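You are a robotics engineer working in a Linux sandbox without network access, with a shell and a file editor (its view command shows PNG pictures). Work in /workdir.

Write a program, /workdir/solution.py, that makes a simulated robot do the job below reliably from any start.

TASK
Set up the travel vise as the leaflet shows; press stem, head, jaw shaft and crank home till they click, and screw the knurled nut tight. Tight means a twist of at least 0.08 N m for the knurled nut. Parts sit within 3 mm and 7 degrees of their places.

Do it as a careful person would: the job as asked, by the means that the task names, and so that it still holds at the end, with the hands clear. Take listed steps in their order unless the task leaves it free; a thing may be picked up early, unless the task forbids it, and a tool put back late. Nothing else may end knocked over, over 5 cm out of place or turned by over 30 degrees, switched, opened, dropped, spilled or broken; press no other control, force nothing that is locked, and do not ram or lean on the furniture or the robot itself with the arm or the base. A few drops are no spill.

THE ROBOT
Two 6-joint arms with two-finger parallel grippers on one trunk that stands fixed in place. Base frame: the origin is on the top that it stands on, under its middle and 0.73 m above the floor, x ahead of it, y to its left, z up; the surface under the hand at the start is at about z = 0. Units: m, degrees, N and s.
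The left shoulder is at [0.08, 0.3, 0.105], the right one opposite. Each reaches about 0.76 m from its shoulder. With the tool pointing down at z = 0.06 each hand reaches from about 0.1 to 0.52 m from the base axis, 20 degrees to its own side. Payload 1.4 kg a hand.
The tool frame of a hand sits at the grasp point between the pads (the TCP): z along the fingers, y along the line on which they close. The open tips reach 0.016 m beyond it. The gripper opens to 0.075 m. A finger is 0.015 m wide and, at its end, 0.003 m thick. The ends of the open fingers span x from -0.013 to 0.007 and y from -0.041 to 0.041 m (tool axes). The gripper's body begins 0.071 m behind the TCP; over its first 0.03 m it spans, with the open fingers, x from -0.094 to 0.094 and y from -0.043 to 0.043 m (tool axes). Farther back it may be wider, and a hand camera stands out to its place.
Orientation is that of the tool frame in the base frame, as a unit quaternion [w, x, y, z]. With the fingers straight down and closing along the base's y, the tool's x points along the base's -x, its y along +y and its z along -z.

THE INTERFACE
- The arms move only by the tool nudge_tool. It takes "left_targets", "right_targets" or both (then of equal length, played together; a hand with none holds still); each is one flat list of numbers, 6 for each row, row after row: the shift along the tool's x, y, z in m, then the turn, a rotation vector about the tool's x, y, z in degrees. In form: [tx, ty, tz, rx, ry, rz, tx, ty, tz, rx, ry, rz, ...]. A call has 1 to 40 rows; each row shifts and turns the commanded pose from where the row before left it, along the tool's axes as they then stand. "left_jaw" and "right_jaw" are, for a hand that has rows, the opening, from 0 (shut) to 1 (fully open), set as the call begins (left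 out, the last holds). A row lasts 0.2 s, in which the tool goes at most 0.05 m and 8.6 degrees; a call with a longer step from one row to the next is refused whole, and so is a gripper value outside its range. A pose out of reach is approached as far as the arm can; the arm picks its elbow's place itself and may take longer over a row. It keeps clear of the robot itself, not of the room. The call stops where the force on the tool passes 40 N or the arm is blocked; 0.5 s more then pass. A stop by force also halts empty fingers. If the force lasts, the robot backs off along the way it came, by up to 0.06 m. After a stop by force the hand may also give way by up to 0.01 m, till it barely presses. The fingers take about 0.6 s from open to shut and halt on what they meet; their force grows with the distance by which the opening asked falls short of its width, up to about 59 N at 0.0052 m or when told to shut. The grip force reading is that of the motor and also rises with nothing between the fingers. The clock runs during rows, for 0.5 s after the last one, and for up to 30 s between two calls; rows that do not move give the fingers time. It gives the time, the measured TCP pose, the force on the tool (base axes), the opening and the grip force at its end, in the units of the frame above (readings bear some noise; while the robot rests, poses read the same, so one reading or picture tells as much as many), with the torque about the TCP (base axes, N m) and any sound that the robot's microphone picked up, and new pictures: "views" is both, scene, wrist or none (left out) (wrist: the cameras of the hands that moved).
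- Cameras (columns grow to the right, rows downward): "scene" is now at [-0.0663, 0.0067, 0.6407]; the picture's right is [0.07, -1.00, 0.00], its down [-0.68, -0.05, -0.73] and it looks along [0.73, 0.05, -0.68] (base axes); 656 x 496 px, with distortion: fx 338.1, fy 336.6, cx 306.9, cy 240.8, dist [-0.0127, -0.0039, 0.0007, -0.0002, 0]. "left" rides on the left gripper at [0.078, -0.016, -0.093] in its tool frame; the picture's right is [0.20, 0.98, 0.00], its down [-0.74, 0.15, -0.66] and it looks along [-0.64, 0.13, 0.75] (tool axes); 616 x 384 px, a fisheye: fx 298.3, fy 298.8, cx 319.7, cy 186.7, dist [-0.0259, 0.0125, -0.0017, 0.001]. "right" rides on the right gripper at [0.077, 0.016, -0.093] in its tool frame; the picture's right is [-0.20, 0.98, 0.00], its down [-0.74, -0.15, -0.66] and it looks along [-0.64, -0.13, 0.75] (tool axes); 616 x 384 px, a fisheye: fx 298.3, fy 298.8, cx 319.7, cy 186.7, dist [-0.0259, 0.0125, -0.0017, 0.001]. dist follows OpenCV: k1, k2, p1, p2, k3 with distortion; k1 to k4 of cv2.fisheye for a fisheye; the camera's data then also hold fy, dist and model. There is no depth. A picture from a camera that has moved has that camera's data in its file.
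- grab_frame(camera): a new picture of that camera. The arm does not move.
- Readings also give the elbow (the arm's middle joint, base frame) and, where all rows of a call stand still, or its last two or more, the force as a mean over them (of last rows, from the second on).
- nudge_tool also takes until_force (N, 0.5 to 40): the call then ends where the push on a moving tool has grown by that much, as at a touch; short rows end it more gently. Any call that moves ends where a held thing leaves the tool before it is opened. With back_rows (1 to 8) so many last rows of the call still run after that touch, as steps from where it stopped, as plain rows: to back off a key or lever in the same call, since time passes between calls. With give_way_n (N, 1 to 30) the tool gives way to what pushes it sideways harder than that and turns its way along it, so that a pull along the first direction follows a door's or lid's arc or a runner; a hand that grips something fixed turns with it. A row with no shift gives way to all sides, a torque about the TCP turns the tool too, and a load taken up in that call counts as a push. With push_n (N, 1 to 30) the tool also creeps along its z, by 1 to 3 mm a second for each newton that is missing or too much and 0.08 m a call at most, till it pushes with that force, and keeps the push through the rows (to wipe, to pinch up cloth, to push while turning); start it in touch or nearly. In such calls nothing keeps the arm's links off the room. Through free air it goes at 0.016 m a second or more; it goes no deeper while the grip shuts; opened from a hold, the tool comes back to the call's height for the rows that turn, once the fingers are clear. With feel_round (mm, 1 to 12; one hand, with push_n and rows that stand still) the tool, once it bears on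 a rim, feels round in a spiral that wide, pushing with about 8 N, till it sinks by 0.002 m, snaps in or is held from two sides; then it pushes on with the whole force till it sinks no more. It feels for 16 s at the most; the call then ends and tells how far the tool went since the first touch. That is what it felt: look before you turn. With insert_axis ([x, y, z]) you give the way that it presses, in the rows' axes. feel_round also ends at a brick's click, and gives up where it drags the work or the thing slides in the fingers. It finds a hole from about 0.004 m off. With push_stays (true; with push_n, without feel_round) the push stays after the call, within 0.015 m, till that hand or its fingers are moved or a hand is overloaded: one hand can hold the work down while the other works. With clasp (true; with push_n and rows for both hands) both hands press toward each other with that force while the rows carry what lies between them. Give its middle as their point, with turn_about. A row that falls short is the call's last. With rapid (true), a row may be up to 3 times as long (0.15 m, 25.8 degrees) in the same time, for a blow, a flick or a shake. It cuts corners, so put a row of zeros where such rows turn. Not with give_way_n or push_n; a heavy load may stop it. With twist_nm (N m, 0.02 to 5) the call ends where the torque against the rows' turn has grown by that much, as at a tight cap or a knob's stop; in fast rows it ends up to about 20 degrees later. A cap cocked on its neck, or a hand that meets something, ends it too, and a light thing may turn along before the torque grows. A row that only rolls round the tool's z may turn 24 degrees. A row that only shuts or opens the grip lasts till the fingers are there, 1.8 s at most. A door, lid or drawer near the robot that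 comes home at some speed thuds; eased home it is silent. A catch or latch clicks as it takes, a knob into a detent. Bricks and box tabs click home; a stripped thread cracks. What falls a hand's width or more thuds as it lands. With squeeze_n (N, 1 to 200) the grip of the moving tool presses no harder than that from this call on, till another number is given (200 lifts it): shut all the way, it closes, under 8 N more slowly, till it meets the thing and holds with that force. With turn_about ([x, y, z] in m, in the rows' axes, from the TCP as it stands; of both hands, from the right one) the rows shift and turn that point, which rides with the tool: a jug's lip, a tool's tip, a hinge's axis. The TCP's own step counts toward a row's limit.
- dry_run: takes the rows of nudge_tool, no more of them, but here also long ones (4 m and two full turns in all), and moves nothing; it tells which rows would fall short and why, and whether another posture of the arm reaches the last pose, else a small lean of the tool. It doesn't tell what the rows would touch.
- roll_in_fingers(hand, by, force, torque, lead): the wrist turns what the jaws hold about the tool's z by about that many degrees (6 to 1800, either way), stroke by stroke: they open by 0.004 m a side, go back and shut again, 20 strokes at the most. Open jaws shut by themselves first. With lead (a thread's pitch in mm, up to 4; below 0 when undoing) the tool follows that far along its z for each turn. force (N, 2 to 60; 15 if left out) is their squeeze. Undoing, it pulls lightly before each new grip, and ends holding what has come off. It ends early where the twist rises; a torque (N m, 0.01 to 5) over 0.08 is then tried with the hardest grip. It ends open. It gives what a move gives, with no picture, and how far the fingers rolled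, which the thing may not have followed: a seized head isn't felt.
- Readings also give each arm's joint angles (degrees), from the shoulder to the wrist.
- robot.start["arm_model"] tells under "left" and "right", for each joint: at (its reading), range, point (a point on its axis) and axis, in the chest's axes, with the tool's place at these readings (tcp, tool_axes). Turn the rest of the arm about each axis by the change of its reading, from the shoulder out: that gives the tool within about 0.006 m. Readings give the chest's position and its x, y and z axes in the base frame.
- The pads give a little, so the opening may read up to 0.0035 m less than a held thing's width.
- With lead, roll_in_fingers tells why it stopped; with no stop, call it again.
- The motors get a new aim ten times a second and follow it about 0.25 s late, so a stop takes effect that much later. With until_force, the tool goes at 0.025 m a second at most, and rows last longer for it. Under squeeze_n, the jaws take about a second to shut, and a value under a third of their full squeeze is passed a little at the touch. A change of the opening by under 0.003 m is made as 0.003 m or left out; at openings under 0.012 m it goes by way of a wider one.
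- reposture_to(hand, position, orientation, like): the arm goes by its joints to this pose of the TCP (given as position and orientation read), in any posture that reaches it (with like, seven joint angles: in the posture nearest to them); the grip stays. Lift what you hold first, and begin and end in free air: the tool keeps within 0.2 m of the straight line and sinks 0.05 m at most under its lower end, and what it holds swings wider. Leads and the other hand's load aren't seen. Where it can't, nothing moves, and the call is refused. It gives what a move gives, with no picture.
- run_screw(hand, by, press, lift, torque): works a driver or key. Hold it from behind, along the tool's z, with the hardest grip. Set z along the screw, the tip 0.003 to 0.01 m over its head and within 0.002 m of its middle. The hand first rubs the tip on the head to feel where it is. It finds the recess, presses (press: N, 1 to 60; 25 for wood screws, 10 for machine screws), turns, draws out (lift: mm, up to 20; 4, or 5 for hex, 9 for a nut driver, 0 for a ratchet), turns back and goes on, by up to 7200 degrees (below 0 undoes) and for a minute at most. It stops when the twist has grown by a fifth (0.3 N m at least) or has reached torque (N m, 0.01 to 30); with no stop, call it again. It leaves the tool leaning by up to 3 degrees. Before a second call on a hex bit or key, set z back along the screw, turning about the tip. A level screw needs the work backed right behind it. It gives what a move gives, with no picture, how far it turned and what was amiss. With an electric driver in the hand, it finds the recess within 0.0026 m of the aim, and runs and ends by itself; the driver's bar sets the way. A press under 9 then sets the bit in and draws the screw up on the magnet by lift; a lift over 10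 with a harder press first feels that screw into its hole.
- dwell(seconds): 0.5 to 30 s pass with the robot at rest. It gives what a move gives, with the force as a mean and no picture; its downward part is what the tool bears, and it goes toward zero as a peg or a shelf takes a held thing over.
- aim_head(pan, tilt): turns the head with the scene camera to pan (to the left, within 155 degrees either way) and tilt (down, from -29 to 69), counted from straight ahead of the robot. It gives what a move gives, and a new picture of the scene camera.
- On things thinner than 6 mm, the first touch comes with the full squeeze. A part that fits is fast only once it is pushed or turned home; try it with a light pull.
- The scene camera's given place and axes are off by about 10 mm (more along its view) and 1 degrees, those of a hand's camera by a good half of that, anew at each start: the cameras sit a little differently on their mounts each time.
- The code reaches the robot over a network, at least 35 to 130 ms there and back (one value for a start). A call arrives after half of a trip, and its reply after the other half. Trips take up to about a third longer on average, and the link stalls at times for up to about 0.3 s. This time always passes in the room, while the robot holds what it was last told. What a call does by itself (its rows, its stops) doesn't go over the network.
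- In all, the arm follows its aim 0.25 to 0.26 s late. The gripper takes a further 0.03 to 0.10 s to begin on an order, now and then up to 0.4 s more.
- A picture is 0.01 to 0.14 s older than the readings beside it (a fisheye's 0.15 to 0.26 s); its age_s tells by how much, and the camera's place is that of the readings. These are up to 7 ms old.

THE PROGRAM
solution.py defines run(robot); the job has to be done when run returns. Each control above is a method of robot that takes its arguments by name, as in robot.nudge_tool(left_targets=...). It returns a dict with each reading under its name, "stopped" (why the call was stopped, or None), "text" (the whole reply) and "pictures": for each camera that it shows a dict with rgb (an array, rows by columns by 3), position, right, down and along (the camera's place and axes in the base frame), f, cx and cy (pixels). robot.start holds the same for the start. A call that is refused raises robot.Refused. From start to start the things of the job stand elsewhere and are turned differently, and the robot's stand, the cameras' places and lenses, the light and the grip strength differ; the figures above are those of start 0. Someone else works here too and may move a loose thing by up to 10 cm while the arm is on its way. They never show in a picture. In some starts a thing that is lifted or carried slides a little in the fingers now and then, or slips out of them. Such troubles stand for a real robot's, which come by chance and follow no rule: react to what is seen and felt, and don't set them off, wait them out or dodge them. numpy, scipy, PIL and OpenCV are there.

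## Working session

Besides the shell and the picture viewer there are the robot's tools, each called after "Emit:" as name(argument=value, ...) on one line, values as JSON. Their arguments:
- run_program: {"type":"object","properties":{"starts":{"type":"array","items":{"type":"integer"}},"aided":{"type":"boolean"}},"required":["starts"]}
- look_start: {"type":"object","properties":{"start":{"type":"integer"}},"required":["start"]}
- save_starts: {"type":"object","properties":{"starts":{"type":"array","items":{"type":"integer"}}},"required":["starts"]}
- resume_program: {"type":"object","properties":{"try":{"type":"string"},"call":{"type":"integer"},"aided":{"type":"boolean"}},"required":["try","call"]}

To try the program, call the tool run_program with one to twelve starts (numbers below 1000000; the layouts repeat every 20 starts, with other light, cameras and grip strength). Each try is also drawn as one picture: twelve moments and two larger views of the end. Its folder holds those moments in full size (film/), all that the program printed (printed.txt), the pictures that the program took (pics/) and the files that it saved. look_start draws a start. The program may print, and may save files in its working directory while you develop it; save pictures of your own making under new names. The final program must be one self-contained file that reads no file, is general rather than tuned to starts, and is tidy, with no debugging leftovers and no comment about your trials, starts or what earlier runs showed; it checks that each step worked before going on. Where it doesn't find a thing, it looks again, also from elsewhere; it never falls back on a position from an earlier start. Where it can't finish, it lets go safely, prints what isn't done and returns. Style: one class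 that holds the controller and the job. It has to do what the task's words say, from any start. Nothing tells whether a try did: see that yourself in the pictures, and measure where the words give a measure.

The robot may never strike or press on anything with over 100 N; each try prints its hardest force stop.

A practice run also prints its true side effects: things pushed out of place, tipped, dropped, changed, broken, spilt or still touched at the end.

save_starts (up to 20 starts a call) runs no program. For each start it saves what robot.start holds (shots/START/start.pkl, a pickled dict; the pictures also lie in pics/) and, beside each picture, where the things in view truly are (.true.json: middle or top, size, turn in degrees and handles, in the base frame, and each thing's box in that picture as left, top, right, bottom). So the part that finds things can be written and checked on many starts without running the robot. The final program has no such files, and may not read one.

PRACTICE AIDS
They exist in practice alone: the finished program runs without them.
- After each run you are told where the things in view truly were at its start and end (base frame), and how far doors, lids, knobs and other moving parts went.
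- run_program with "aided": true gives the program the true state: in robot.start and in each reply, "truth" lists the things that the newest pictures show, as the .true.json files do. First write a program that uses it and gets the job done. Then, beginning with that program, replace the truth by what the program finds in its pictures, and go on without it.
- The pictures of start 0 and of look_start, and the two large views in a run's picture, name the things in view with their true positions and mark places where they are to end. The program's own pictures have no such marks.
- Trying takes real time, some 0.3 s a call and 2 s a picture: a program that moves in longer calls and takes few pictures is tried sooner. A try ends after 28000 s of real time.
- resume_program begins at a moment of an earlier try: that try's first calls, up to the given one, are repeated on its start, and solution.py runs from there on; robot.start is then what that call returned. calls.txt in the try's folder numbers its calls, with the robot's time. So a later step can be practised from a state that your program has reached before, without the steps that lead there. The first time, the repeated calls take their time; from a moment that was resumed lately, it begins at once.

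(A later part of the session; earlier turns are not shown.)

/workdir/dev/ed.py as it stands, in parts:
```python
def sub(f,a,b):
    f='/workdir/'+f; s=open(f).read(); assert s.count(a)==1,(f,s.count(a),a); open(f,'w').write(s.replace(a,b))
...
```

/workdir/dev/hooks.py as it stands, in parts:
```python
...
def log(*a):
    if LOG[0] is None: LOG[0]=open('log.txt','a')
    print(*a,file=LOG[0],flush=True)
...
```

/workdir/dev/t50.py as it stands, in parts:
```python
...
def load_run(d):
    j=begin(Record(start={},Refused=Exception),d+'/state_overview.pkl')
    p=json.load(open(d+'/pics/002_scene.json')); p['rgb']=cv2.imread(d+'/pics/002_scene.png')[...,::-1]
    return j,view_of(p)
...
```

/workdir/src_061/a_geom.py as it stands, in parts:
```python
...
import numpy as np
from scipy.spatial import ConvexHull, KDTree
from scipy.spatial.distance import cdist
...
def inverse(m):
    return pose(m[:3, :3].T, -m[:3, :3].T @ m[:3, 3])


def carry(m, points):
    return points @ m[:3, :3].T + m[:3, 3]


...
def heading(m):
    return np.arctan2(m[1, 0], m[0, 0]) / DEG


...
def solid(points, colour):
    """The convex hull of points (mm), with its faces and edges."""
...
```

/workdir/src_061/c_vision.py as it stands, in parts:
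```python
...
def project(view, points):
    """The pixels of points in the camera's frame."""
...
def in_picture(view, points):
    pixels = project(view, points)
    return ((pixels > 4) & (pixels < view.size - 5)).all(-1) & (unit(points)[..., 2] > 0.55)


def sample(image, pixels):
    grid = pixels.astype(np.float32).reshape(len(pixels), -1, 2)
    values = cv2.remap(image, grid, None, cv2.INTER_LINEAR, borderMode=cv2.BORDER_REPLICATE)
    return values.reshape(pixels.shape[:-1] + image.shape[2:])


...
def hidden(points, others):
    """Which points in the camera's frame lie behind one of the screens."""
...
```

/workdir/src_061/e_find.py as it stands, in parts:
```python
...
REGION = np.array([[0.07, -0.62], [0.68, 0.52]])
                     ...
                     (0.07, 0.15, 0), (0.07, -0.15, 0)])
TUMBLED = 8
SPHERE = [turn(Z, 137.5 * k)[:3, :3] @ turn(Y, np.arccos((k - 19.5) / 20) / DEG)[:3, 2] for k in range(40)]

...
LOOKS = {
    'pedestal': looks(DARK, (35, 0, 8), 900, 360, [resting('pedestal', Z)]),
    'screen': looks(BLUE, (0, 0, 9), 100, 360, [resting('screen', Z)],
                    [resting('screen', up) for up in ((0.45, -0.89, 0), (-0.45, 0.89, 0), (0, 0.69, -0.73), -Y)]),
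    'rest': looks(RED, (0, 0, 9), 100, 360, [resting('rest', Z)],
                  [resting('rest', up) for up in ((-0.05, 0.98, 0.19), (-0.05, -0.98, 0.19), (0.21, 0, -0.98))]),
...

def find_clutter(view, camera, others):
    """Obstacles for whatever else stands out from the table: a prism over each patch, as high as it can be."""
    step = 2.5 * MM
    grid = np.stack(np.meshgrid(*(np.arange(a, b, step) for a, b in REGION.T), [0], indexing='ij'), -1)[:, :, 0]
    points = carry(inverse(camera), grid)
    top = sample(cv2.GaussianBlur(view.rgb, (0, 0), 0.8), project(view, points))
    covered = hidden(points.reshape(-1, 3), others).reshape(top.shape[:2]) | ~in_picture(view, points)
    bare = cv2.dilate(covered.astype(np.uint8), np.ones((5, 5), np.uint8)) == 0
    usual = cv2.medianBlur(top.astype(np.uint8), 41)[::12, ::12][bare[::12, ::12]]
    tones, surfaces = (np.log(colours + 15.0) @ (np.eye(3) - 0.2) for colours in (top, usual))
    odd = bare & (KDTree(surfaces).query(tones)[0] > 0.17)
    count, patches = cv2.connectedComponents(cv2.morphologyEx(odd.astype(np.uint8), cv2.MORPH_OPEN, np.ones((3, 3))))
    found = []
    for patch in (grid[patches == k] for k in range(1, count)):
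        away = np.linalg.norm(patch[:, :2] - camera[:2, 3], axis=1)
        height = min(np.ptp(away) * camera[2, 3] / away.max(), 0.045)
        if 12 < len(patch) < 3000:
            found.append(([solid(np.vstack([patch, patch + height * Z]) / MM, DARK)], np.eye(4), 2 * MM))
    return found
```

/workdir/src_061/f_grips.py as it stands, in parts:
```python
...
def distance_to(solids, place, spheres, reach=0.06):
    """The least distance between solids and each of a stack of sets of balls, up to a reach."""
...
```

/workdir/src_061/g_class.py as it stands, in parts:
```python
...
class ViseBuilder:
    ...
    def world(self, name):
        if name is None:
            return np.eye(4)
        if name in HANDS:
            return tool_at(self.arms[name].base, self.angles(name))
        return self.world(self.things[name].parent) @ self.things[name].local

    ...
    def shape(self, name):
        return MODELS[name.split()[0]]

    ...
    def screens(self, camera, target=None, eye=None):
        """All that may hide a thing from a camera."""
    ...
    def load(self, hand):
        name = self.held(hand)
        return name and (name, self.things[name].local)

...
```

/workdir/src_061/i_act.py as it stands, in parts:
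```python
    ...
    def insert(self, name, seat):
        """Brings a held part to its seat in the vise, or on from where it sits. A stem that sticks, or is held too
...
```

View /workdir/v/a.jpg

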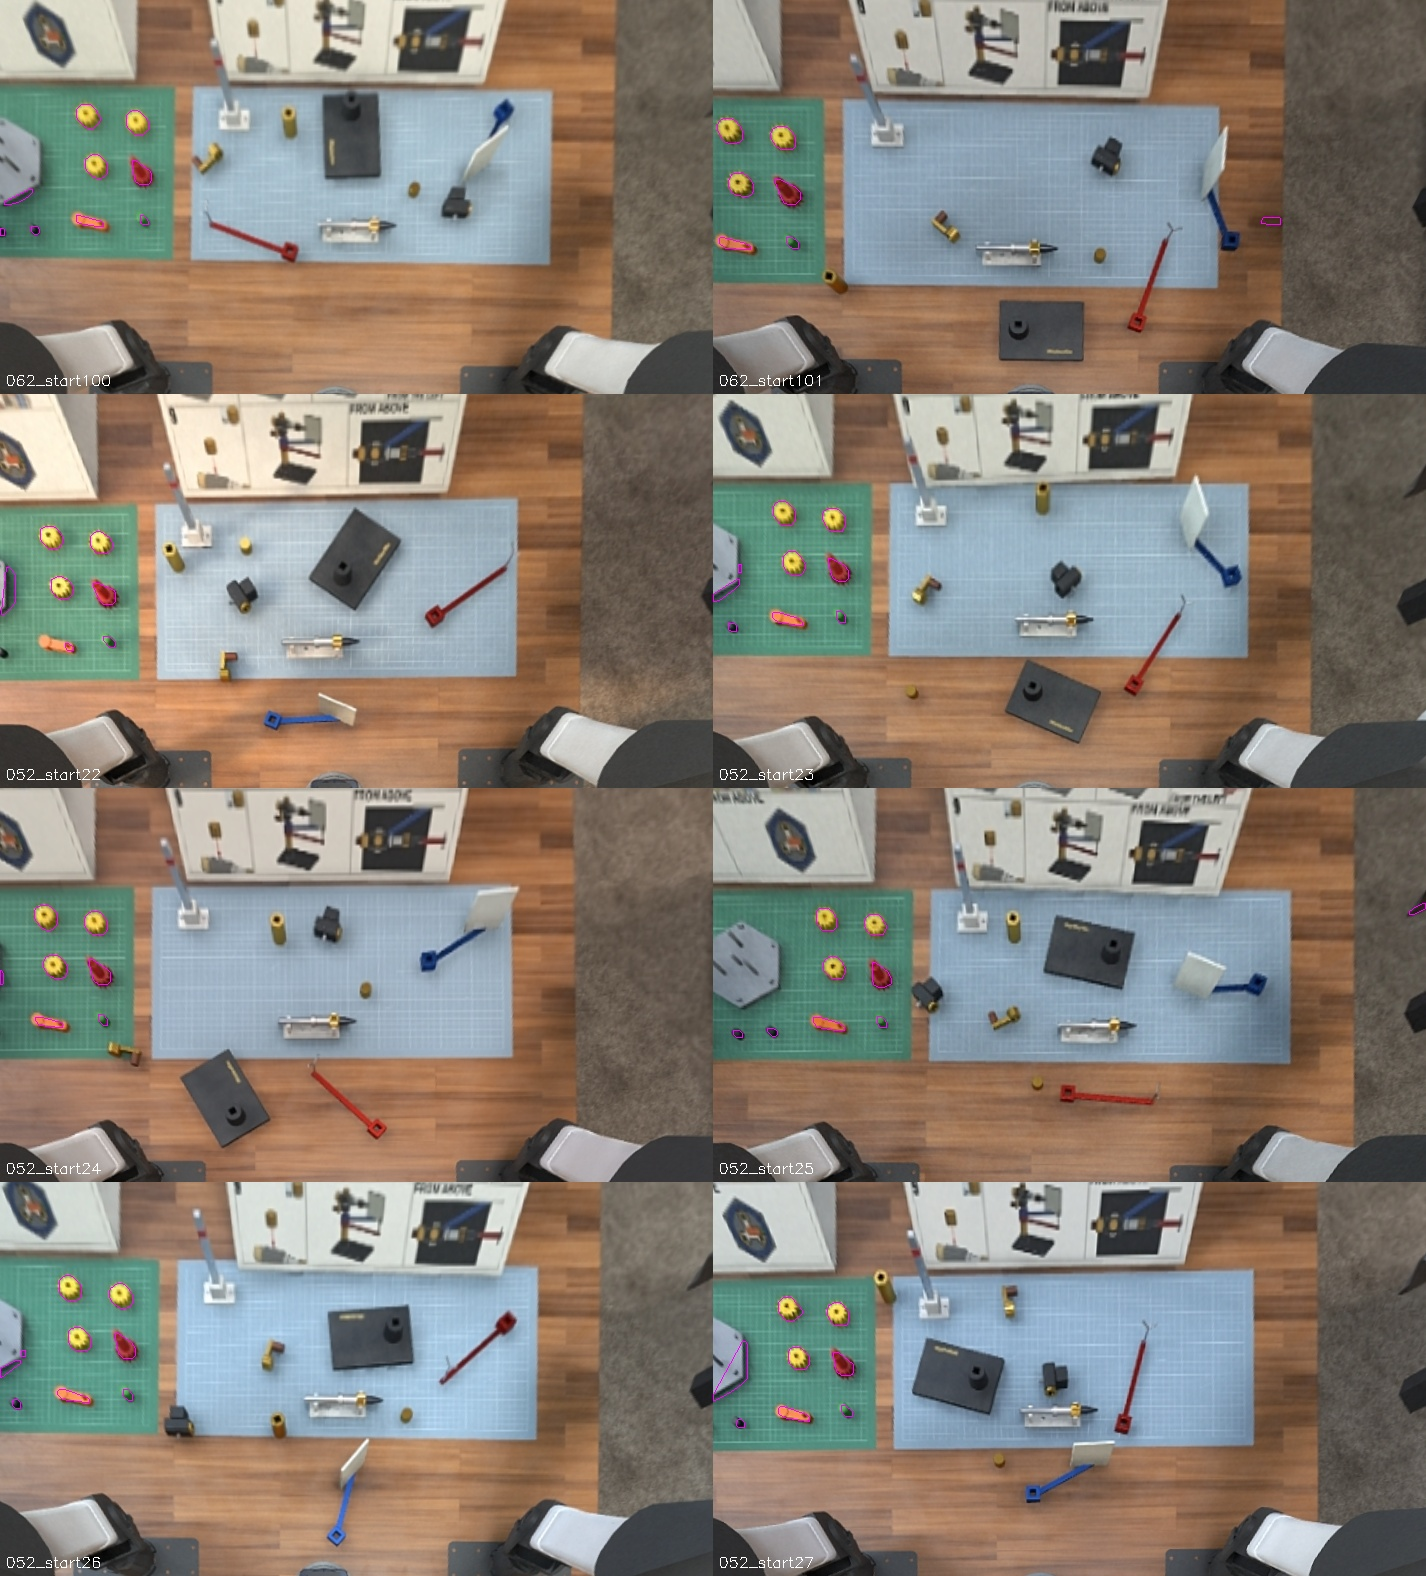

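```bash
cd /workdir && python - <<'E'
import sys; sys.path.insert(0,'dev')
from ed import *
sub('src/e_find.py','''    """Obstacles for whatever else stands out from the table: a prism over each patch, as high as it can be."""''','''    """Obstacles for whatever else stands out from the wide surfaces of the table: a prism over each patch, as high
    as it can be."""''')
sub('src/e_find.py','''    odd = bare & (KDTree(surfaces).query(tones)[0] > 0.17)
''','''    difference, nearest = KDTree(surfaces).query(tones)
    kinds, odd = connected_components(cdist(surfaces, surfaces) < 0.1)[1][nearest], bare.copy()
    for kind in np.unique(kinds):
        alike = bare & (kinds == kind) & (difference < 0.17)
        count, patches = cv2.connectedComponents((alike | ~bare).astype(np.uint8))
        odd &= ~(alike & (np.bincount(patches[alike], minlength=count) > WIDE)[patches])
''')
sub('src/e_find.py','if 12 < len(patch) < 3000:','if 12 < len(patch) < 2 * WIDE:')
sub('src/e_find.py','TUMBLED = 8\n','TUMBLED, WIDE = 8, 3200\n')
sub('src/a_geom.py','from scipy.spatial import ConvexHull','from scipy.sparse.csgraph import connected_components\nfrom scipy.spatial import ConvexHull')
E
python dev/t50.py 062_start118 062_start101 052_start22 062_start112 062_start113 052_start25 062_start114 062_start115
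```

```text
062_start118 14 0.5s
062_start101 8 0.4s
052_start22 7 0.4s
062_start112 14 0.4s
062_start113 10 0.5s
052_start25 9 0.4s
062_start114 11 0.4s
062_start115 9 0.4s
```

View /workdir/v/a.jpg

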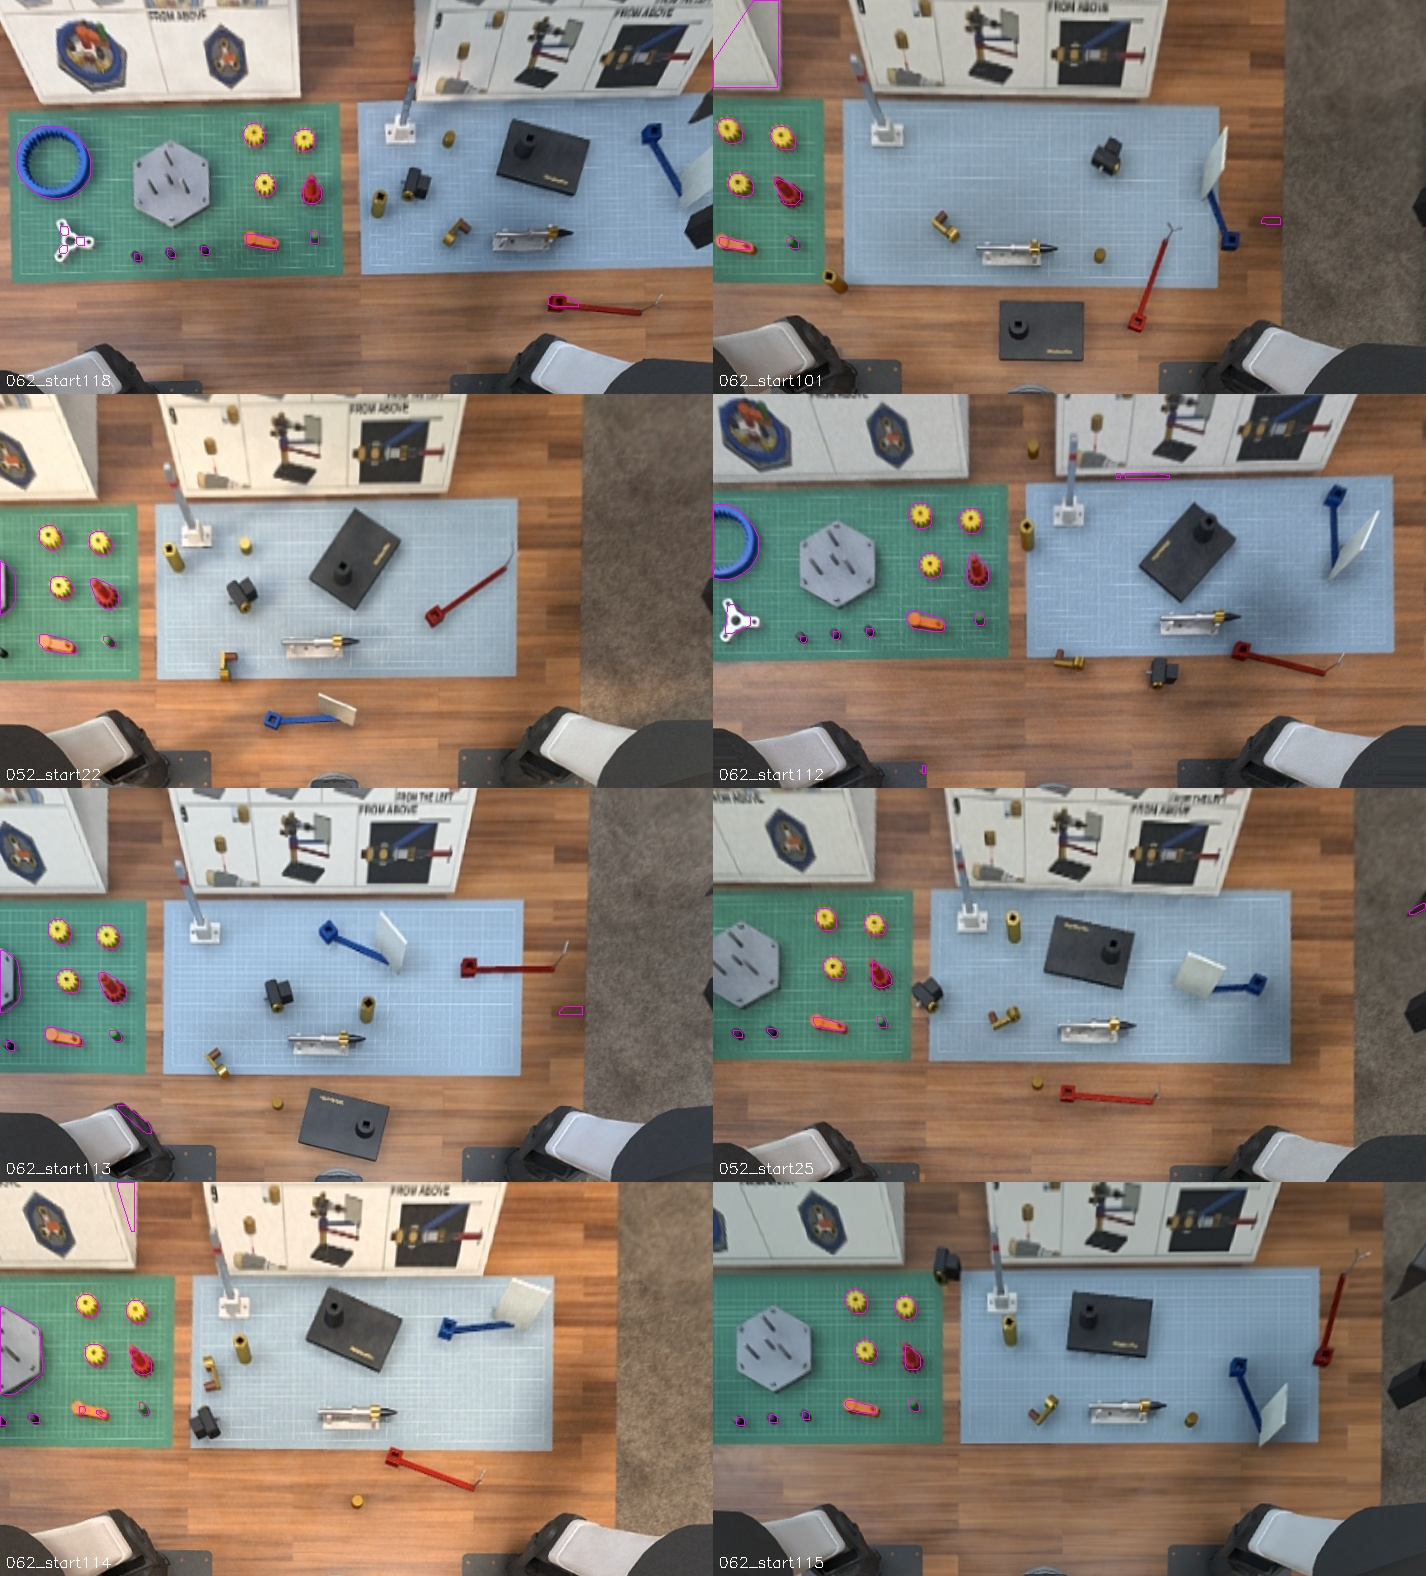

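```bash
cd /workdir && cat > dev/t51.py <<'E'
import sys; sys.path.insert(0,'/workdir/dev')
from t50 import *
for d in sorted(glob.glob('/workdir/runs/*/state_overview.pkl'))[-48:]:
    d=os.path.dirname(d); s=int(d.split('start')[1])
    n,st=pickle.load(open(d+'/state_overview.pkl','rb'))
    T=[t for f in glob.glob(f'/workdir/shots/{s%20}/pics/*scene.true.json') for t in json.load(open(f))['things'] if 'leaflet' in t['name']]
    print(os.path.basename(d),[(np.round(t.local[:2,3],3).tolist(),round(heading(t.local))) for k,t in st['things'].items() if 'leaf' in k],[(t['centre'][:2],t['yaw']) for t in T],len(st['clutter']))
E
python dev/t51.py
```

```text
051_start17 [([0.54, 0.526], 1), ([0.558, -0.035], 4)] [] 12
051_start18 [([0.559, 0.238], -2), ([0.545, -0.369], 1), ([0.576, 0.659], 0)] [] 12
051_start19 [([0.558, 0.585], 0), ([0.559, 0.032], -3)] [] 10
051_start9 [([0.539, 0.528], 1), ([0.536, -0.038], 2)] [] 9
052_start20 [([0.63, 0.602], -1), ([0.541, 0.009], -1)] [] 7
052_start21 [([0.496, 0.58], 1), ([0.51, 0.035], -3)] [] 8
052_start22 [([0.513, 0.576], 0), ([0.518, 0.018], 0)] [] 7
052_start23 [([0.55, 0.537], 0), ([0.546, -0.002], -1)] [] 8
052_start24 [([0.533, 0.577], 1), ([0.539, 0.019], -3)] [] 7
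052_start25 [([0.534, 0.472], -3), ([0.521, -0.085], 1)] [] 9
052_start26 [([0.542, -0.076], 1), ([0.591, 0.543], -2)] [] 8
052_start27 [([0.536, 0.533], 1), ([0.552, -0.029], 4)] [] 9
052_start28 [([0.545, 0.466], 0), ([0.548, -0.099], 1)] [] 10
052_start29 [([0.528, -0.055], 1), ([0.544, 0.511], 1)] [] 11
052_start33 [([0.553, 0.621], -3), ([0.498, 0.037], 0)] [] 7
052_start35 [([0.554, -0.118], 2), ([0.591, 0.46], -5)] [] 10
053_start0 [([0.542, 0.522], 0), ([0.55, -0.04], 4)] [] 8
053_start1 [([0.496, 0.603], 1), ([0.507, 0.055], -1)] [] 8
053_start2 [([0.491, 0.58], 1), ([0.505, 0.032], -2)] [] 8
053_start3 [([0.563, 0.519], -2), ([0.551, -0.022], -2)] [] 9
053_start4 [([0.554, 0.582], 1), ([0.561, 0.024], -3)] [] 8
053_start5 [([0.539, 0.481], -2), ([0.529, -0.076], 1)] [] 8
053_start6 [([0.574, 0.543], -1), ([0.532, -0.077], 2)] [] 8
053_start7 [([0.537, 0.539], 0), ([0.549, -0.009], -3)] [] 10
054_start48 [([0.545, 0.485], -2), ([0.543, -0.083], 2)] [] 8
054_start49 [([0.538, 0.535], 1), ([0.532, -0.016], -6)] [] 8
054_start50 [([0.546, 0.551], 1), ([0.567, 0.006], -3)] [] 7
054_start51 [([0.573, 0.437], -2), ([0.57, -0.12], -1)] [] 9
054_start52 [([0.558, 0.34], -2), ([0.561, -0.221], 2)] [] 11
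054_start53 [([0.507, 0.577], 0), ([0.509, 0.028], -3)] [] 7
054_start54 [([0.545, 0.537], 0), ([0.539, -0.009], -3)] [] 8
054_start55 [([0.546, -0.11], 4), ([0.536, 0.456], -1)] [] 10
054_start56 [([0.511, 0.588], 0), ([0.502, 0.039], -3)] [] 8
054_start57 [([0.537, 0.531], 1), ([0.549, -0.03], 3)] [] 8
054_start58 [([0.518, -0.392], 0), ([0.555, 0.213], -4), ([0.596, 0.635], -4)] [] 15
054_start59 [([0.547, 0.562], -1), ([0.554, 0.01], -3)] [] 9
062_start100 [([0.561, 0.512], -2), ([0.555, -0.051], 3)] [] 9
062_start101 [([0.596, 0.642], -2), ([0.514, 0.035], -1)] [] 7
062_start112 [([0.545, 0.324], -1), ([0.57, -0.25], 2)] [] 15
062_start113 [([0.513, 0.559], -1), ([0.519, 0.012], -3)] [] 11
062_start114 [([0.548, 0.513], -2), ([0.536, -0.045], 2)] [] 10
062_start115 [([0.545, 0.424], 1), ([0.555, -0.139], 3)] [] 9
062_start116 [([0.494, 0.573], 1), ([0.497, 0.027], -3)] [] 7
062_start117 [([0.532, 0.539], 1), ([0.548, -0.024], 5)] [] 8
062_start118 [([0.523, 0.252], -1), ([0.525, -0.356], 3), ([0.536, 0.673], 0)] [] 14
062_start119 [([0.54, 0.575], 0), ([0.549, 0.023], -3)] [] 7
062_start121 [([0.491, 0.573], 0), ([0.504, 0.028], -3)] [] 8
062_start141 [([0.477, 0.597], 1), ([0.489, 0.05], -2)] [] 7
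```

```bash
cd /workdir && python - <<'E'
import sys; sys.path.insert(0,'dev')
from ed import *
sub('src/e_find.py','''    usual = cv2.medianBlur(top.astype(np.uint8), 41)[::12, ::12][bare[::12, ::12]]
    tones, surfaces = (np.log(colours + 15.0) @ (np.eye(3) - 0.2) for colours in (top, usual))
''','''    tones, close, usual = (np.log(cv2.medianBlur(top.astype(np.uint8), size) + 15.0) @ (np.eye(3) - 0.2)
                           for size in (1, 11, 41))
    surfaces = usual[::8, ::8][(bare & (np.linalg.norm(close - usual, axis=2) < 0.05))[::8, ::8]]
''')
sub('src/e_find.py','cdist(surfaces, surfaces) < 0.1)','cdist(surfaces, surfaces) < 0.08)')
E
python dev/t50.py 062_start118 062_start101 052_start22 062_start112 062_start113 052_start25 062_start114 062_start115
```

```text
062_start118 13 0.4s
062_start101 11 0.4s
052_start22 10 0.4s
062_start112 19 0.4s
062_start113 12 0.4s
052_start25 11 0.4s
062_start114 10 0.4s
062_start115 18 0.5s
```

View /workdir/v/a.jpg

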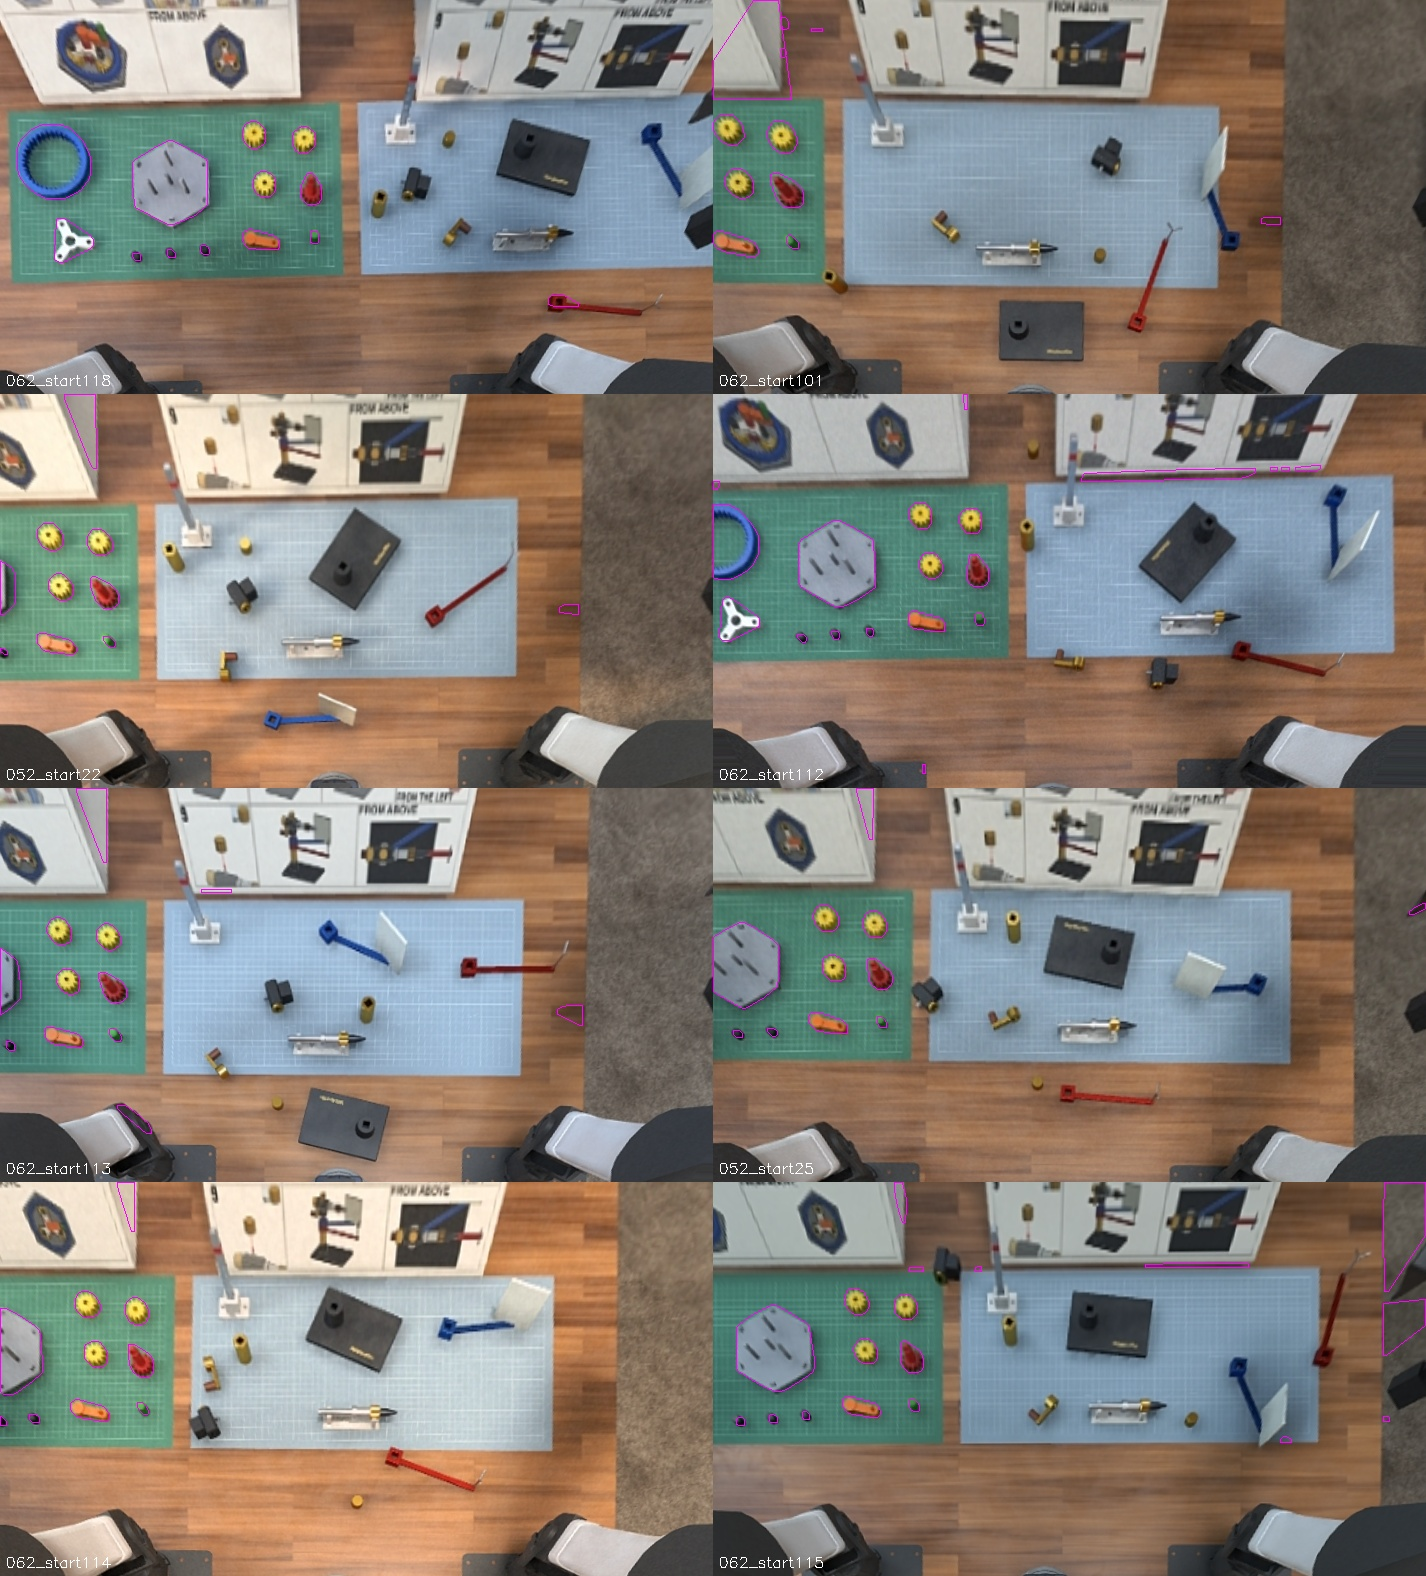

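```bash
cd /workdir && python - <<'E'
import sys,re; sys.path.insert(0,'dev')
from ed import *
s=open('src/e_find.py').read()
i=s.index('def find_clutter')
s=s[:i]+'''def opened(mask, size):
    return cv2.morphologyEx(mask.astype(np.uint8), cv2.MORPH_OPEN, np.ones((size, size), np.uint8))


def find_clutter(view, camera, others):
    """Obstacles for whatever else stands out from the wide surfaces of the table: a prism over each patch, as high
    as it can be."""
    ranges = (np.arange(a, b, 2.5 * MM) for a, b in (REGION + [[0, -0.12], [0, 0.06]]).T)
    grid = np.stack(np.meshgrid(*ranges, [0], indexing='ij'), -1)[:, :, 0]
    points = carry(inverse(camera), grid)
    top = sample(cv2.GaussianBlur(view.rgb, (0, 0), 0.8), project(view, points)).astype(np.uint8)
    covered = hidden(points.reshape(-1, 3), others).reshape(top.shape[:2]) | ~in_picture(view, points)
    bare = cv2.dilate(covered.astype(np.uint8), np.ones((5, 5), np.uint8)) == 0
    tones, close, usual = (np.log(cv2.medianBlur(top, size) + 15.0) @ (np.eye(3) - 0.2) for size in (1, 11, 41))
    surfaces = usual[::8, ::8][(bare & (np.linalg.norm(close - usual, axis=2) < 0.05))[::8, ::8]]
    difference, nearest = KDTree(surfaces).query(tones)
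    kinds, apart = connected_components(cdist(surfaces, surfaces) < 0.08)[1][nearest], bare.copy()
    for kind in np.unique(kinds):
        alike = bare & (kinds == kind) & (difference < 0.22)
        count, patches = cv2.connectedComponents((alike | ~bare).astype(np.uint8))
        apart &= ~(alike & (np.bincount(patches[alike], minlength=count) > WIDE)[patches])
    count, patches = cv2.connectedComponents(opened(bare & (difference > 0.22), 3) | opened(apart, 5))
    found = []
    for patch in (grid[patches == k] for k in range(1, count)):
        away = np.linalg.norm(patch[:, :2] - camera[:2, 3], axis=1)
        height = min(np.ptp(away) * camera[2, 3] / away.max(), 0.045)
        if 12 < len(patch) < 2 * WIDE:
            found.append(([solid(np.vstack([patch, patch + height * Z]) / MM, DARK)], np.eye(4), 2 * MM))
    return found
'''
open('src/e_find.py','w').write(s)
E
cat > dev/t52.py <<'E'
"""clutter statistics: foreign things missed, false patches near own parts"""
import sys; sys.path.insert(0,'/workdir/dev')
from t50 import *
for d in sorted(glob.glob('/workdir/runs/*/state_overview.pkl'))[-60:]:
    d=os.path.dirname(d); s=int(d.split('start')[1])
    try: j,view=load_run(d)
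    except Exception as e: print(d,e); continue
    cam=j.world(EYES['scene'])
    T=[t for t in json.load(open(f'/workdir/shots/{s%20}/pics/000_scene.true.json'))['things']]
    own={n:t for n in LOOKS for t in T if t['name']==TRUE[n]}
    off=np.median([carry(j.world(n),MODELS[n].middle)-t['centre'] for n,t in own.items() if n in j.things],axis=0)*[1,1,0]
    F=[t for t in T if t['name'] not in TRUE.values() and 'leaflet' not in t['name'] and t['centre'][1]<.5 and t['centre'][0]<.56 and not any(w in t['name'] for w in('holder','cradle','mat'))]
    out=[]
    for C in (j.clutter,find_clutter(view,cam,j.screens('scene'))):
        miss=[t['name'] for t in F if min([distance_to(c[0],c[1],np.r_[t['centre'][:2]+off[:2],.004,0][None]) for c in C])>.012]
        false=[]
        for c in C:
            m=c[0][0].middle
            if min([np.linalg.norm(m[:2]-t['centre'][:2]-off[:2])-max(t['size'][:2])/2 for t in F]+[1])>.02 and m[1]<.4:
                dist={n:distance_to(c[0],c[1],np.c_[carry(j.world(n),LOAD_BALLS[n][:,:3]),LOAD_BALLS[n][:,3]]) for n in LOOKS if n in j.things}
                n=min(dist,key=dist.get)
                if dist[n]<.04 or .12<m[0]<.46 and abs(m[1])<.3: false.append(f'{n}{dist[n]*1000:.0f}h{c[0][0].corners[:,2].max()*1000:.0f}')
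        out.append(f'miss {miss} false {false}')
    print(os.path.basename(d),len(F),' || '.join(out),[n for n in LOOKS if n not in j.things] or '')
E
python dev/t52.py
```

```text
/workdir/runs/047_start32 [Errno 2] No such file or directory: '/workdir/runs/047_start32/pics/002_scene.json'
/workdir/runs/047_start4 [Errno 2] No such file or directory: '/workdir/runs/047_start4/pics/002_scene.json'
/workdir/runs/047_start5 [Errno 2] No such file or directory: '/workdir/runs/047_start5/pics/002_scene.json'
/workdir/runs/047_start6 [Errno 2] No such file or directory: '/workdir/runs/047_start6/pics/002_scene.json'
051_start1 6 miss [] false ['pedestal60h29', 'screen37h35'] || miss [] false [] ['sleeve']
051_start10 7 miss [] false [] || miss ['pin cap'] false [] 
051_start11 7 miss [] false [] || miss ['pin cap'] false [] 
051_start12 7 miss ['gear base'] false ['pedestal60h30'] || miss [] false ['pedestal60h25'] 
051_start13 6 miss [] false [] || miss [] false [] 
051_start14 7 miss [] false [] || miss ['pin cap'] false [] 
051_start15 7 miss [] false [] || miss ['pin cap'] false [] 
051_start16 6 miss [] false [] || miss [] false [] 
051_start17 7 miss [] false [] || miss [] false ['sleeve37h45'] ['head']
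051_start18 7 miss ['gear base', 'pin cap'] false ['pedestal60h11', 'pedestal60h45', 'pedestal60h27', 'pedestal60h45'] || miss [] false ['pedestal60h18', 'pedestal60h45', 'pedestal60h23', 'pedestal60h45'] 
051_start19 6 miss [] false ['head35h32'] || miss [] false ['crank22h43', 'head2h14'] 
051_start9 7 miss [] false [] || miss ['pin cap'] false [] 
052_start20 7 miss ['pin cap'] false [] || miss ['pin cap'] false [] 
052_start21 6 miss [] false [] || miss [] false [] 
052_start22 6 miss ['crank arm'] false [] || miss [] false [] 
052_start23 7 miss [] false [] || miss ['pin cap'] false [] 
052_start24 6 miss [] false [] || miss [] false [] 
052_start25 7 miss [] false [] || miss ['pin cap'] false [] 
052_start26 7 miss [] false [] || miss ['pin cap'] false [] 
052_start27 7 miss [] false [] || miss ['pin cap'] false [] 
052_start28 7 miss [] false [] || miss ['pin cap'] false [] 
052_start29 7 miss [] false [] || miss ['pin cap'] false [] 
052_start33 6 miss [] false [] || miss [] false [] 
052_start35 7 miss [] false [] || miss ['pin cap'] false [] 
053_start0 7 miss [] false [] || miss [] false [] 
053_start1 6 miss [] false [] || miss [] false [] ['sleeve']
053_start2 6 miss [] false [] || miss [] false ['pedestal29h45'] 
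053_start3 7 miss ['crank arm'] false [] || miss ['pin cap'] false [] 
053_start4 6 miss [] false [] || miss [] false [] 
053_start5 7 miss [] false [] || miss ['pin cap'] false [] 
053_start6 7 miss ['crank arm'] false [] || miss ['pin cap'] false [] 
053_start7 7 miss [] false [] || miss ['pin cap'] false [] ['sleeve']
054_start48 7 miss [] false [] || miss ['pin cap'] false [] 
054_start49 7 miss [] false [] || miss [] false [] 
054_start50 7 miss [] false [] || miss ['pin cap'] false [] 
054_start51 7 miss [] false [] || miss ['pin cap'] false [] ['stem']
054_start52 7 miss ['gear base', 'pin cap', 'pin cap'] false ['pedestal60h28'] || miss ['pin cap', 'pin cap'] false ['pedestal60h21', 'screen28h35'] 
054_start53 6 miss [] false [] || miss [] false [] 
054_start54 7 miss [] false [] || miss [] false [] 
054_start55 7 miss [] false [] || miss [] false [] 
054_start56 6 miss [] false [] || miss [] false [] 
054_start57 7 miss [] false [] || miss ['pin cap'] false [] 
054_start58 7 miss ['gear base', 'pin cap'] false ['pedestal60h12', 'pedestal60h45', 'pedestal60h31', 'pedestal60h45'] || miss ['pin cap'] false ['pedestal60h45', 'pedestal60h18', 'pedestal60h27', 'pedestal60h45'] ['screen', 'rest']
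054_start59 6 miss [] false [] || miss [] false [] 
062_start100 7 miss [] false [] || miss ['pin cap'] false [] 
062_start101 6 miss [] false [] || miss [] false [] 
062_start112 7 miss ['gear base'] false ['pedestal60h32'] || miss [] false ['pedestal60h29'] 
062_start113 6 miss [] false [] || miss [] false ['pedestal60h45'] 
062_start114 7 miss [] false [] || miss ['pin cap'] false [] 
062_start115 7 miss [] false [] || miss [] false [] 
062_start116 6 miss [] false [] || miss [] false [] 
062_start117 7 miss [] false [] || miss ['pin cap'] false [] 
062_start118 7 miss ['gear base'] false ['pedestal60h21', 'pedestal60h45', 'pedestal60h33', 'pedestal60h45', 'pedestal60h40'] || miss [] false ['pedestal60h21', 'pedestal60h45', 'pedestal60h29', 'pedestal60h45', 'pedestal60h43'] ['rest']
062_start119 6 miss ['crank arm'] false [] || miss [] false [] 
062_start121 6 miss [] false ['screen39h35'] || miss [] false [] 
062_start141 6 miss [] false [] || miss [] false [] 
```

```bash
cd /workdir && python - <<'E'
import sys,re; sys.path.insert(0,'dev')
from ed import *
sub('src/e_find.py','''    surfaces = usual[::8, ::8][(bare & (np.linalg.norm(close - usual, axis=2) < 0.05))[::8, ::8]]
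''','''    odd = bare & (KDTree(usual[::12, ::12][bare[::12, ::12]]).query(tones)[0] > 0.17)
    surfaces = usual[::8, ::8][(bare & (np.linalg.norm(close - usual, axis=2) < 0.05))[::8, ::8]]
''')
sub('src/e_find.py','opened(bare & (difference > 0.22), 3)','opened(odd, 3)')
E
python dev/t52.py 2>&1 | cut -d'|' -f1,3 | sed 's/miss.*|/ /' | grep -v "miss \[\] false \[\] *$"; python dev/t50.py 051_start19 053_start2 054_start52 062_start113 
```

```text
/workdir/runs/047_start32 [Errno 2] No such file or directory: '/workdir/runs/047_start32/pics/002_scene.json'
/workdir/runs/047_start4 [Errno 2] No such file or directory: '/workdir/runs/047_start4/pics/002_scene.json'
/workdir/runs/047_start5 [Errno 2] No such file or directory: '/workdir/runs/047_start5/pics/002_scene.json'
/workdir/runs/047_start6 [Errno 2] No such file or directory: '/workdir/runs/047_start6/pics/002_scene.json'
051_start1 6   miss [] false ['screen36h35'] ['sleeve']
051_start11 7   miss ['pin cap'] false [] 
051_start12 7   miss [] false ['pedestal60h33'] 
051_start15 7   miss ['pin cap'] false [] 
051_start17 7   miss [] false ['sleeve37h45'] ['head']
051_start18 7   miss [] false ['pedestal60h19', 'pedestal60h45', 'pedestal60h27', 'pedestal60h45'] 
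051_start19 6   miss [] false ['head35h32', 'crank22h43', 'head2h14'] 
051_start9 7   miss ['pin cap'] false [] 
052_start20 7   miss ['pin cap'] false [] 
052_start23 7   miss ['pin cap'] false [] 
052_start25 7   miss ['pin cap'] false [] 
052_start27 7   miss ['pin cap'] false [] 
052_start28 7   miss ['pin cap'] false [] 
052_start29 7   miss ['pin cap'] false [] 
053_start1 6   miss [] false [] ['sleeve']
053_start2 6   miss [] false ['pedestal29h45'] 
053_start3 7   miss ['pin cap'] false [] 
053_start7 7   miss [] false [] ['sleeve']
054_start50 7   miss ['pin cap'] false [] 
054_start51 7   miss [] false [] ['stem']
054_start52 7   miss [] false ['pedestal60h31', 'screen28h35'] 
054_start57 7   miss ['pin cap'] false [] 
054_start58 7   miss ['pin cap'] false ['pedestal60h45', 'pedestal60h21', 'pedestal60h31', 'pedestal60h45'] ['screen', 'rest']
062_start100 7   miss ['pin cap'] false [] 
062_start112 7   miss [] false ['pedestal60h32'] 
062_start113 6   miss [] false ['pedestal60h24'] 
062_start118 7   miss [] false ['pedestal60h45', 'pedestal60h33', 'pedestal60h45', 'pedestal60h43'] ['rest']
051_start19 15 0.6s
053_start2 12 0.6s
054_start52 17 0.6s
062_start113 12 0.6s
```

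View /workdir/v/a.jpg

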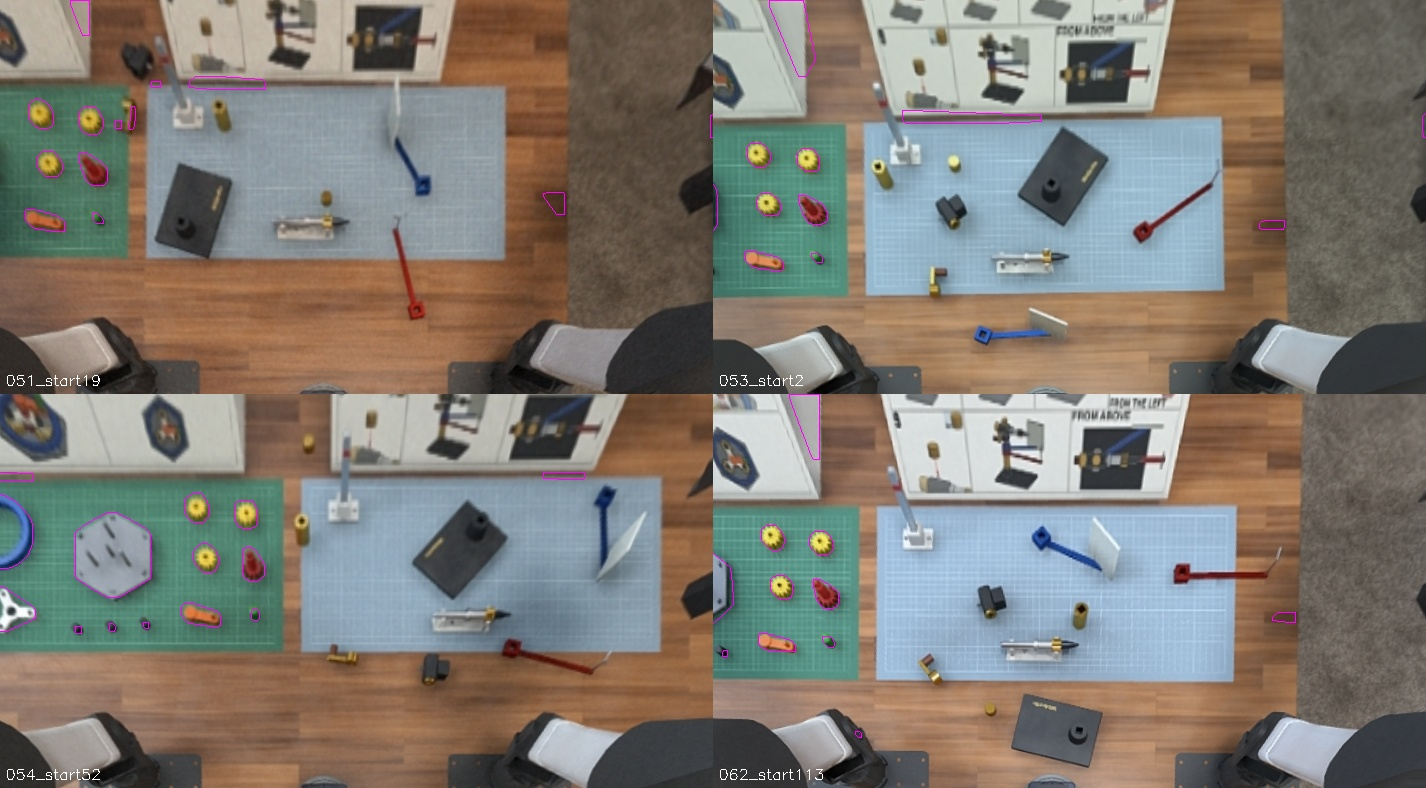

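```bash
cd /workdir && for v in "[[0, 0], [0, 0]]" "[[0, -0.12], [0, 0]]" "[[0, 0], [0, 0.06]]"; do python - "$v" <<'E'
import sys,re
s=open('src/e_find.py').read()
s=re.sub(r'REGION \+ \[\[.*?\]\]\)',f'REGION + {sys.argv[1]})',s); open('src/e_find.py','w').write(s)
E
echo "$v"; python dev/t52.py 2>&1 | grep -v Errno | cut -d'|' -f1,3 | sed 's/miss.*|/ /' | grep -v "miss \[\] false \[\]" | sed 's/.pedestal60h...,\? \?//g' | grep -v "miss \[\] false \[\]" ; done
```

```text
[[0, 0], [0, 0]]
051_start1 6   miss [] false ['screen36h35'] ['sleeve']
051_start17 7   miss [] false ['sleeve37h45'] ['head']
051_start19 6   miss [] false ['head35h32', 'crank27h37'] 
052_start20 7   miss ['pin cap'] false [] 
053_start2 6   miss [] false ['pedestal29h45'] 
054_start58 7   miss ['pin cap'] false [] ['screen', 'rest']
[[0, -0.12], [0, 0]]
051_start1 6   miss [] false ['screen36h35'] ['sleeve']
051_start11 7   miss ['pin cap'] false [] 
051_start15 7   miss ['pin cap'] false [] 
051_start17 7   miss [] false ['sleeve37h45'] ['head']
051_start19 6   miss [] false ['head35h32', 'crank27h37'] 
051_start9 7   miss ['pin cap'] false [] 
052_start20 7   miss ['pin cap'] false [] 
052_start23 7   miss ['pin cap'] false [] 
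052_start25 7   miss ['pin cap'] false [] 
052_start27 7   miss ['pin cap'] false [] 
052_start28 7   miss ['pin cap'] false [] 
053_start2 6   miss [] false ['pedestal29h45'] 
054_start52 7   miss [] false ['screen28h35'] 
054_start57 7   miss ['pin cap'] false [] 
054_start58 7   miss ['pin cap'] false [] ['screen', 'rest']
062_start100 7   miss ['pin cap'] false [] 
[[0, 0], [0, 0.06]]
051_start1 6   miss [] false ['screen36h35'] ['sleeve']
051_start17 7   miss [] false ['sleeve37h45'] ['head']
051_start19 6   miss [] false ['head35h32', 'crank32h19'] 
052_start20 7   miss ['pin cap'] false [] 
053_start2 6   miss [] false ['pedestal29h45'] 
054_start58 7   miss ['pin cap'] false [] ['screen', 'rest']
```

```bash
cd /workdir && python - <<'E'
import sys,re; sys.path.insert(0,'dev')
from ed import *
s=open('src/e_find.py').read()
s=re.sub(r'    ranges = .*\n    grid = .*\n',"    grid = np.stack(np.meshgrid(*(np.arange(a, b, 2.5 * MM) for a, b in REGION.T), [0], indexing='ij'), -1)[:, :, 0]\n",s); open('src/e_find.py','w').write(s)
E
cat > dev/t53.py <<'E'
"""how well the clutter prisms cover foreign things"""
import sys; sys.path.insert(0,'/workdir/dev')
from t50 import *
import collections
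R=collections.defaultdict(list)
for d in sorted(glob.glob('/workdir/runs/*/state_overview.pkl'))[-56:]:
    d=os.path.dirname(d); s=int(d.split('start')[1])
    j,view=load_run(d); cam=j.world(EYES['scene'])
    T=[t for t in json.load(open(f'/workdir/shots/{s%20}/pics/000_scene.true.json'))['things']]
    own={n:t for n in LOOKS for t in T if t['name']==TRUE[n]}
    off=np.median([carry(j.world(n),MODELS[n].middle)-t['centre'] for n,t in own.items() if n in j.things],axis=0)*[1,1,0]
    F=[t for t in T if t['name'] not in TRUE.values() and 'leaflet' not in t['name'] and t['centre'][1]<.5 and t['centre'][0]<.56 and not any(w in t['name'] for w in('holder','cradle','mat'))]
    C=find_clutter(view,cam,j.screens('scene')); R['off'].append(np.r_[off[:2]*1000,0,0])
    for t in F:
        c=min(C,key=lambda c:distance_to(c[0],c[1],np.r_[t['centre'][:2]+off[:2],.002,0][None],1))
        top=distance_to(c[0],c[1],np.r_[t['centre'][:2],t['foot_top_z'][1],0][None],1)
        R[t['name']].append((t['foot_top_z'][1]*1000,c[0][0].corners[:,2].max()*1000,top*1000,t['size'][0]*1000))
for k,v in R.items(): v=np.array(v); print(k,len(v),'min',v.min(0),'med',np.median(v,0),'max',v.max(0))
E
python dev/t53.py
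```

```text
off 56 min [-18.36 -23.87   0.     0.  ] med [ 0.68 -3.6   0.    0.  ] max [18.45 24.88  0.    0.  ]
sun gear 53 min [41.    8.11  0.   34.  ] med [41.  19.9  0.  34. ] max [41. 45.  0. 34.]
planet gear 162 min [12.    8.11  0.   34.  ] med [12.   20.03  0.   34.  ] max [12. 45.  0. 34.]
crank knob 50 min [20.    8.11  0.   15.  ] med [20.   20.03  0.   15.  ] max [20. 45.  0. 15.]
crank arm 53 min [18.    8.11  0.   56.  ] med [18.  19.9  0.  56. ] max [18. 45.  0. 56.]
pin cap 42 min [12.    8.11  0.   14.  ] med [12.  18.2  0.  14. ] max [12. 45.  0. 14.]
gear base 6 min [ 36.    15.77   0.   121.  ] med [ 36.    24.19   0.   121.  ] max [ 36.  45.   0. 121.]
planet carrier 3 min [ 8.   18.52  0.   70.  ] med [ 8.   36.34  0.   70.  ] max [ 8. 45.  0. 70.]
ring gear 3 min [ 11.    18.52   0.   112.  ] med [ 11.    36.34   0.   112.  ] max [ 11.  45.   0. 112.]
```

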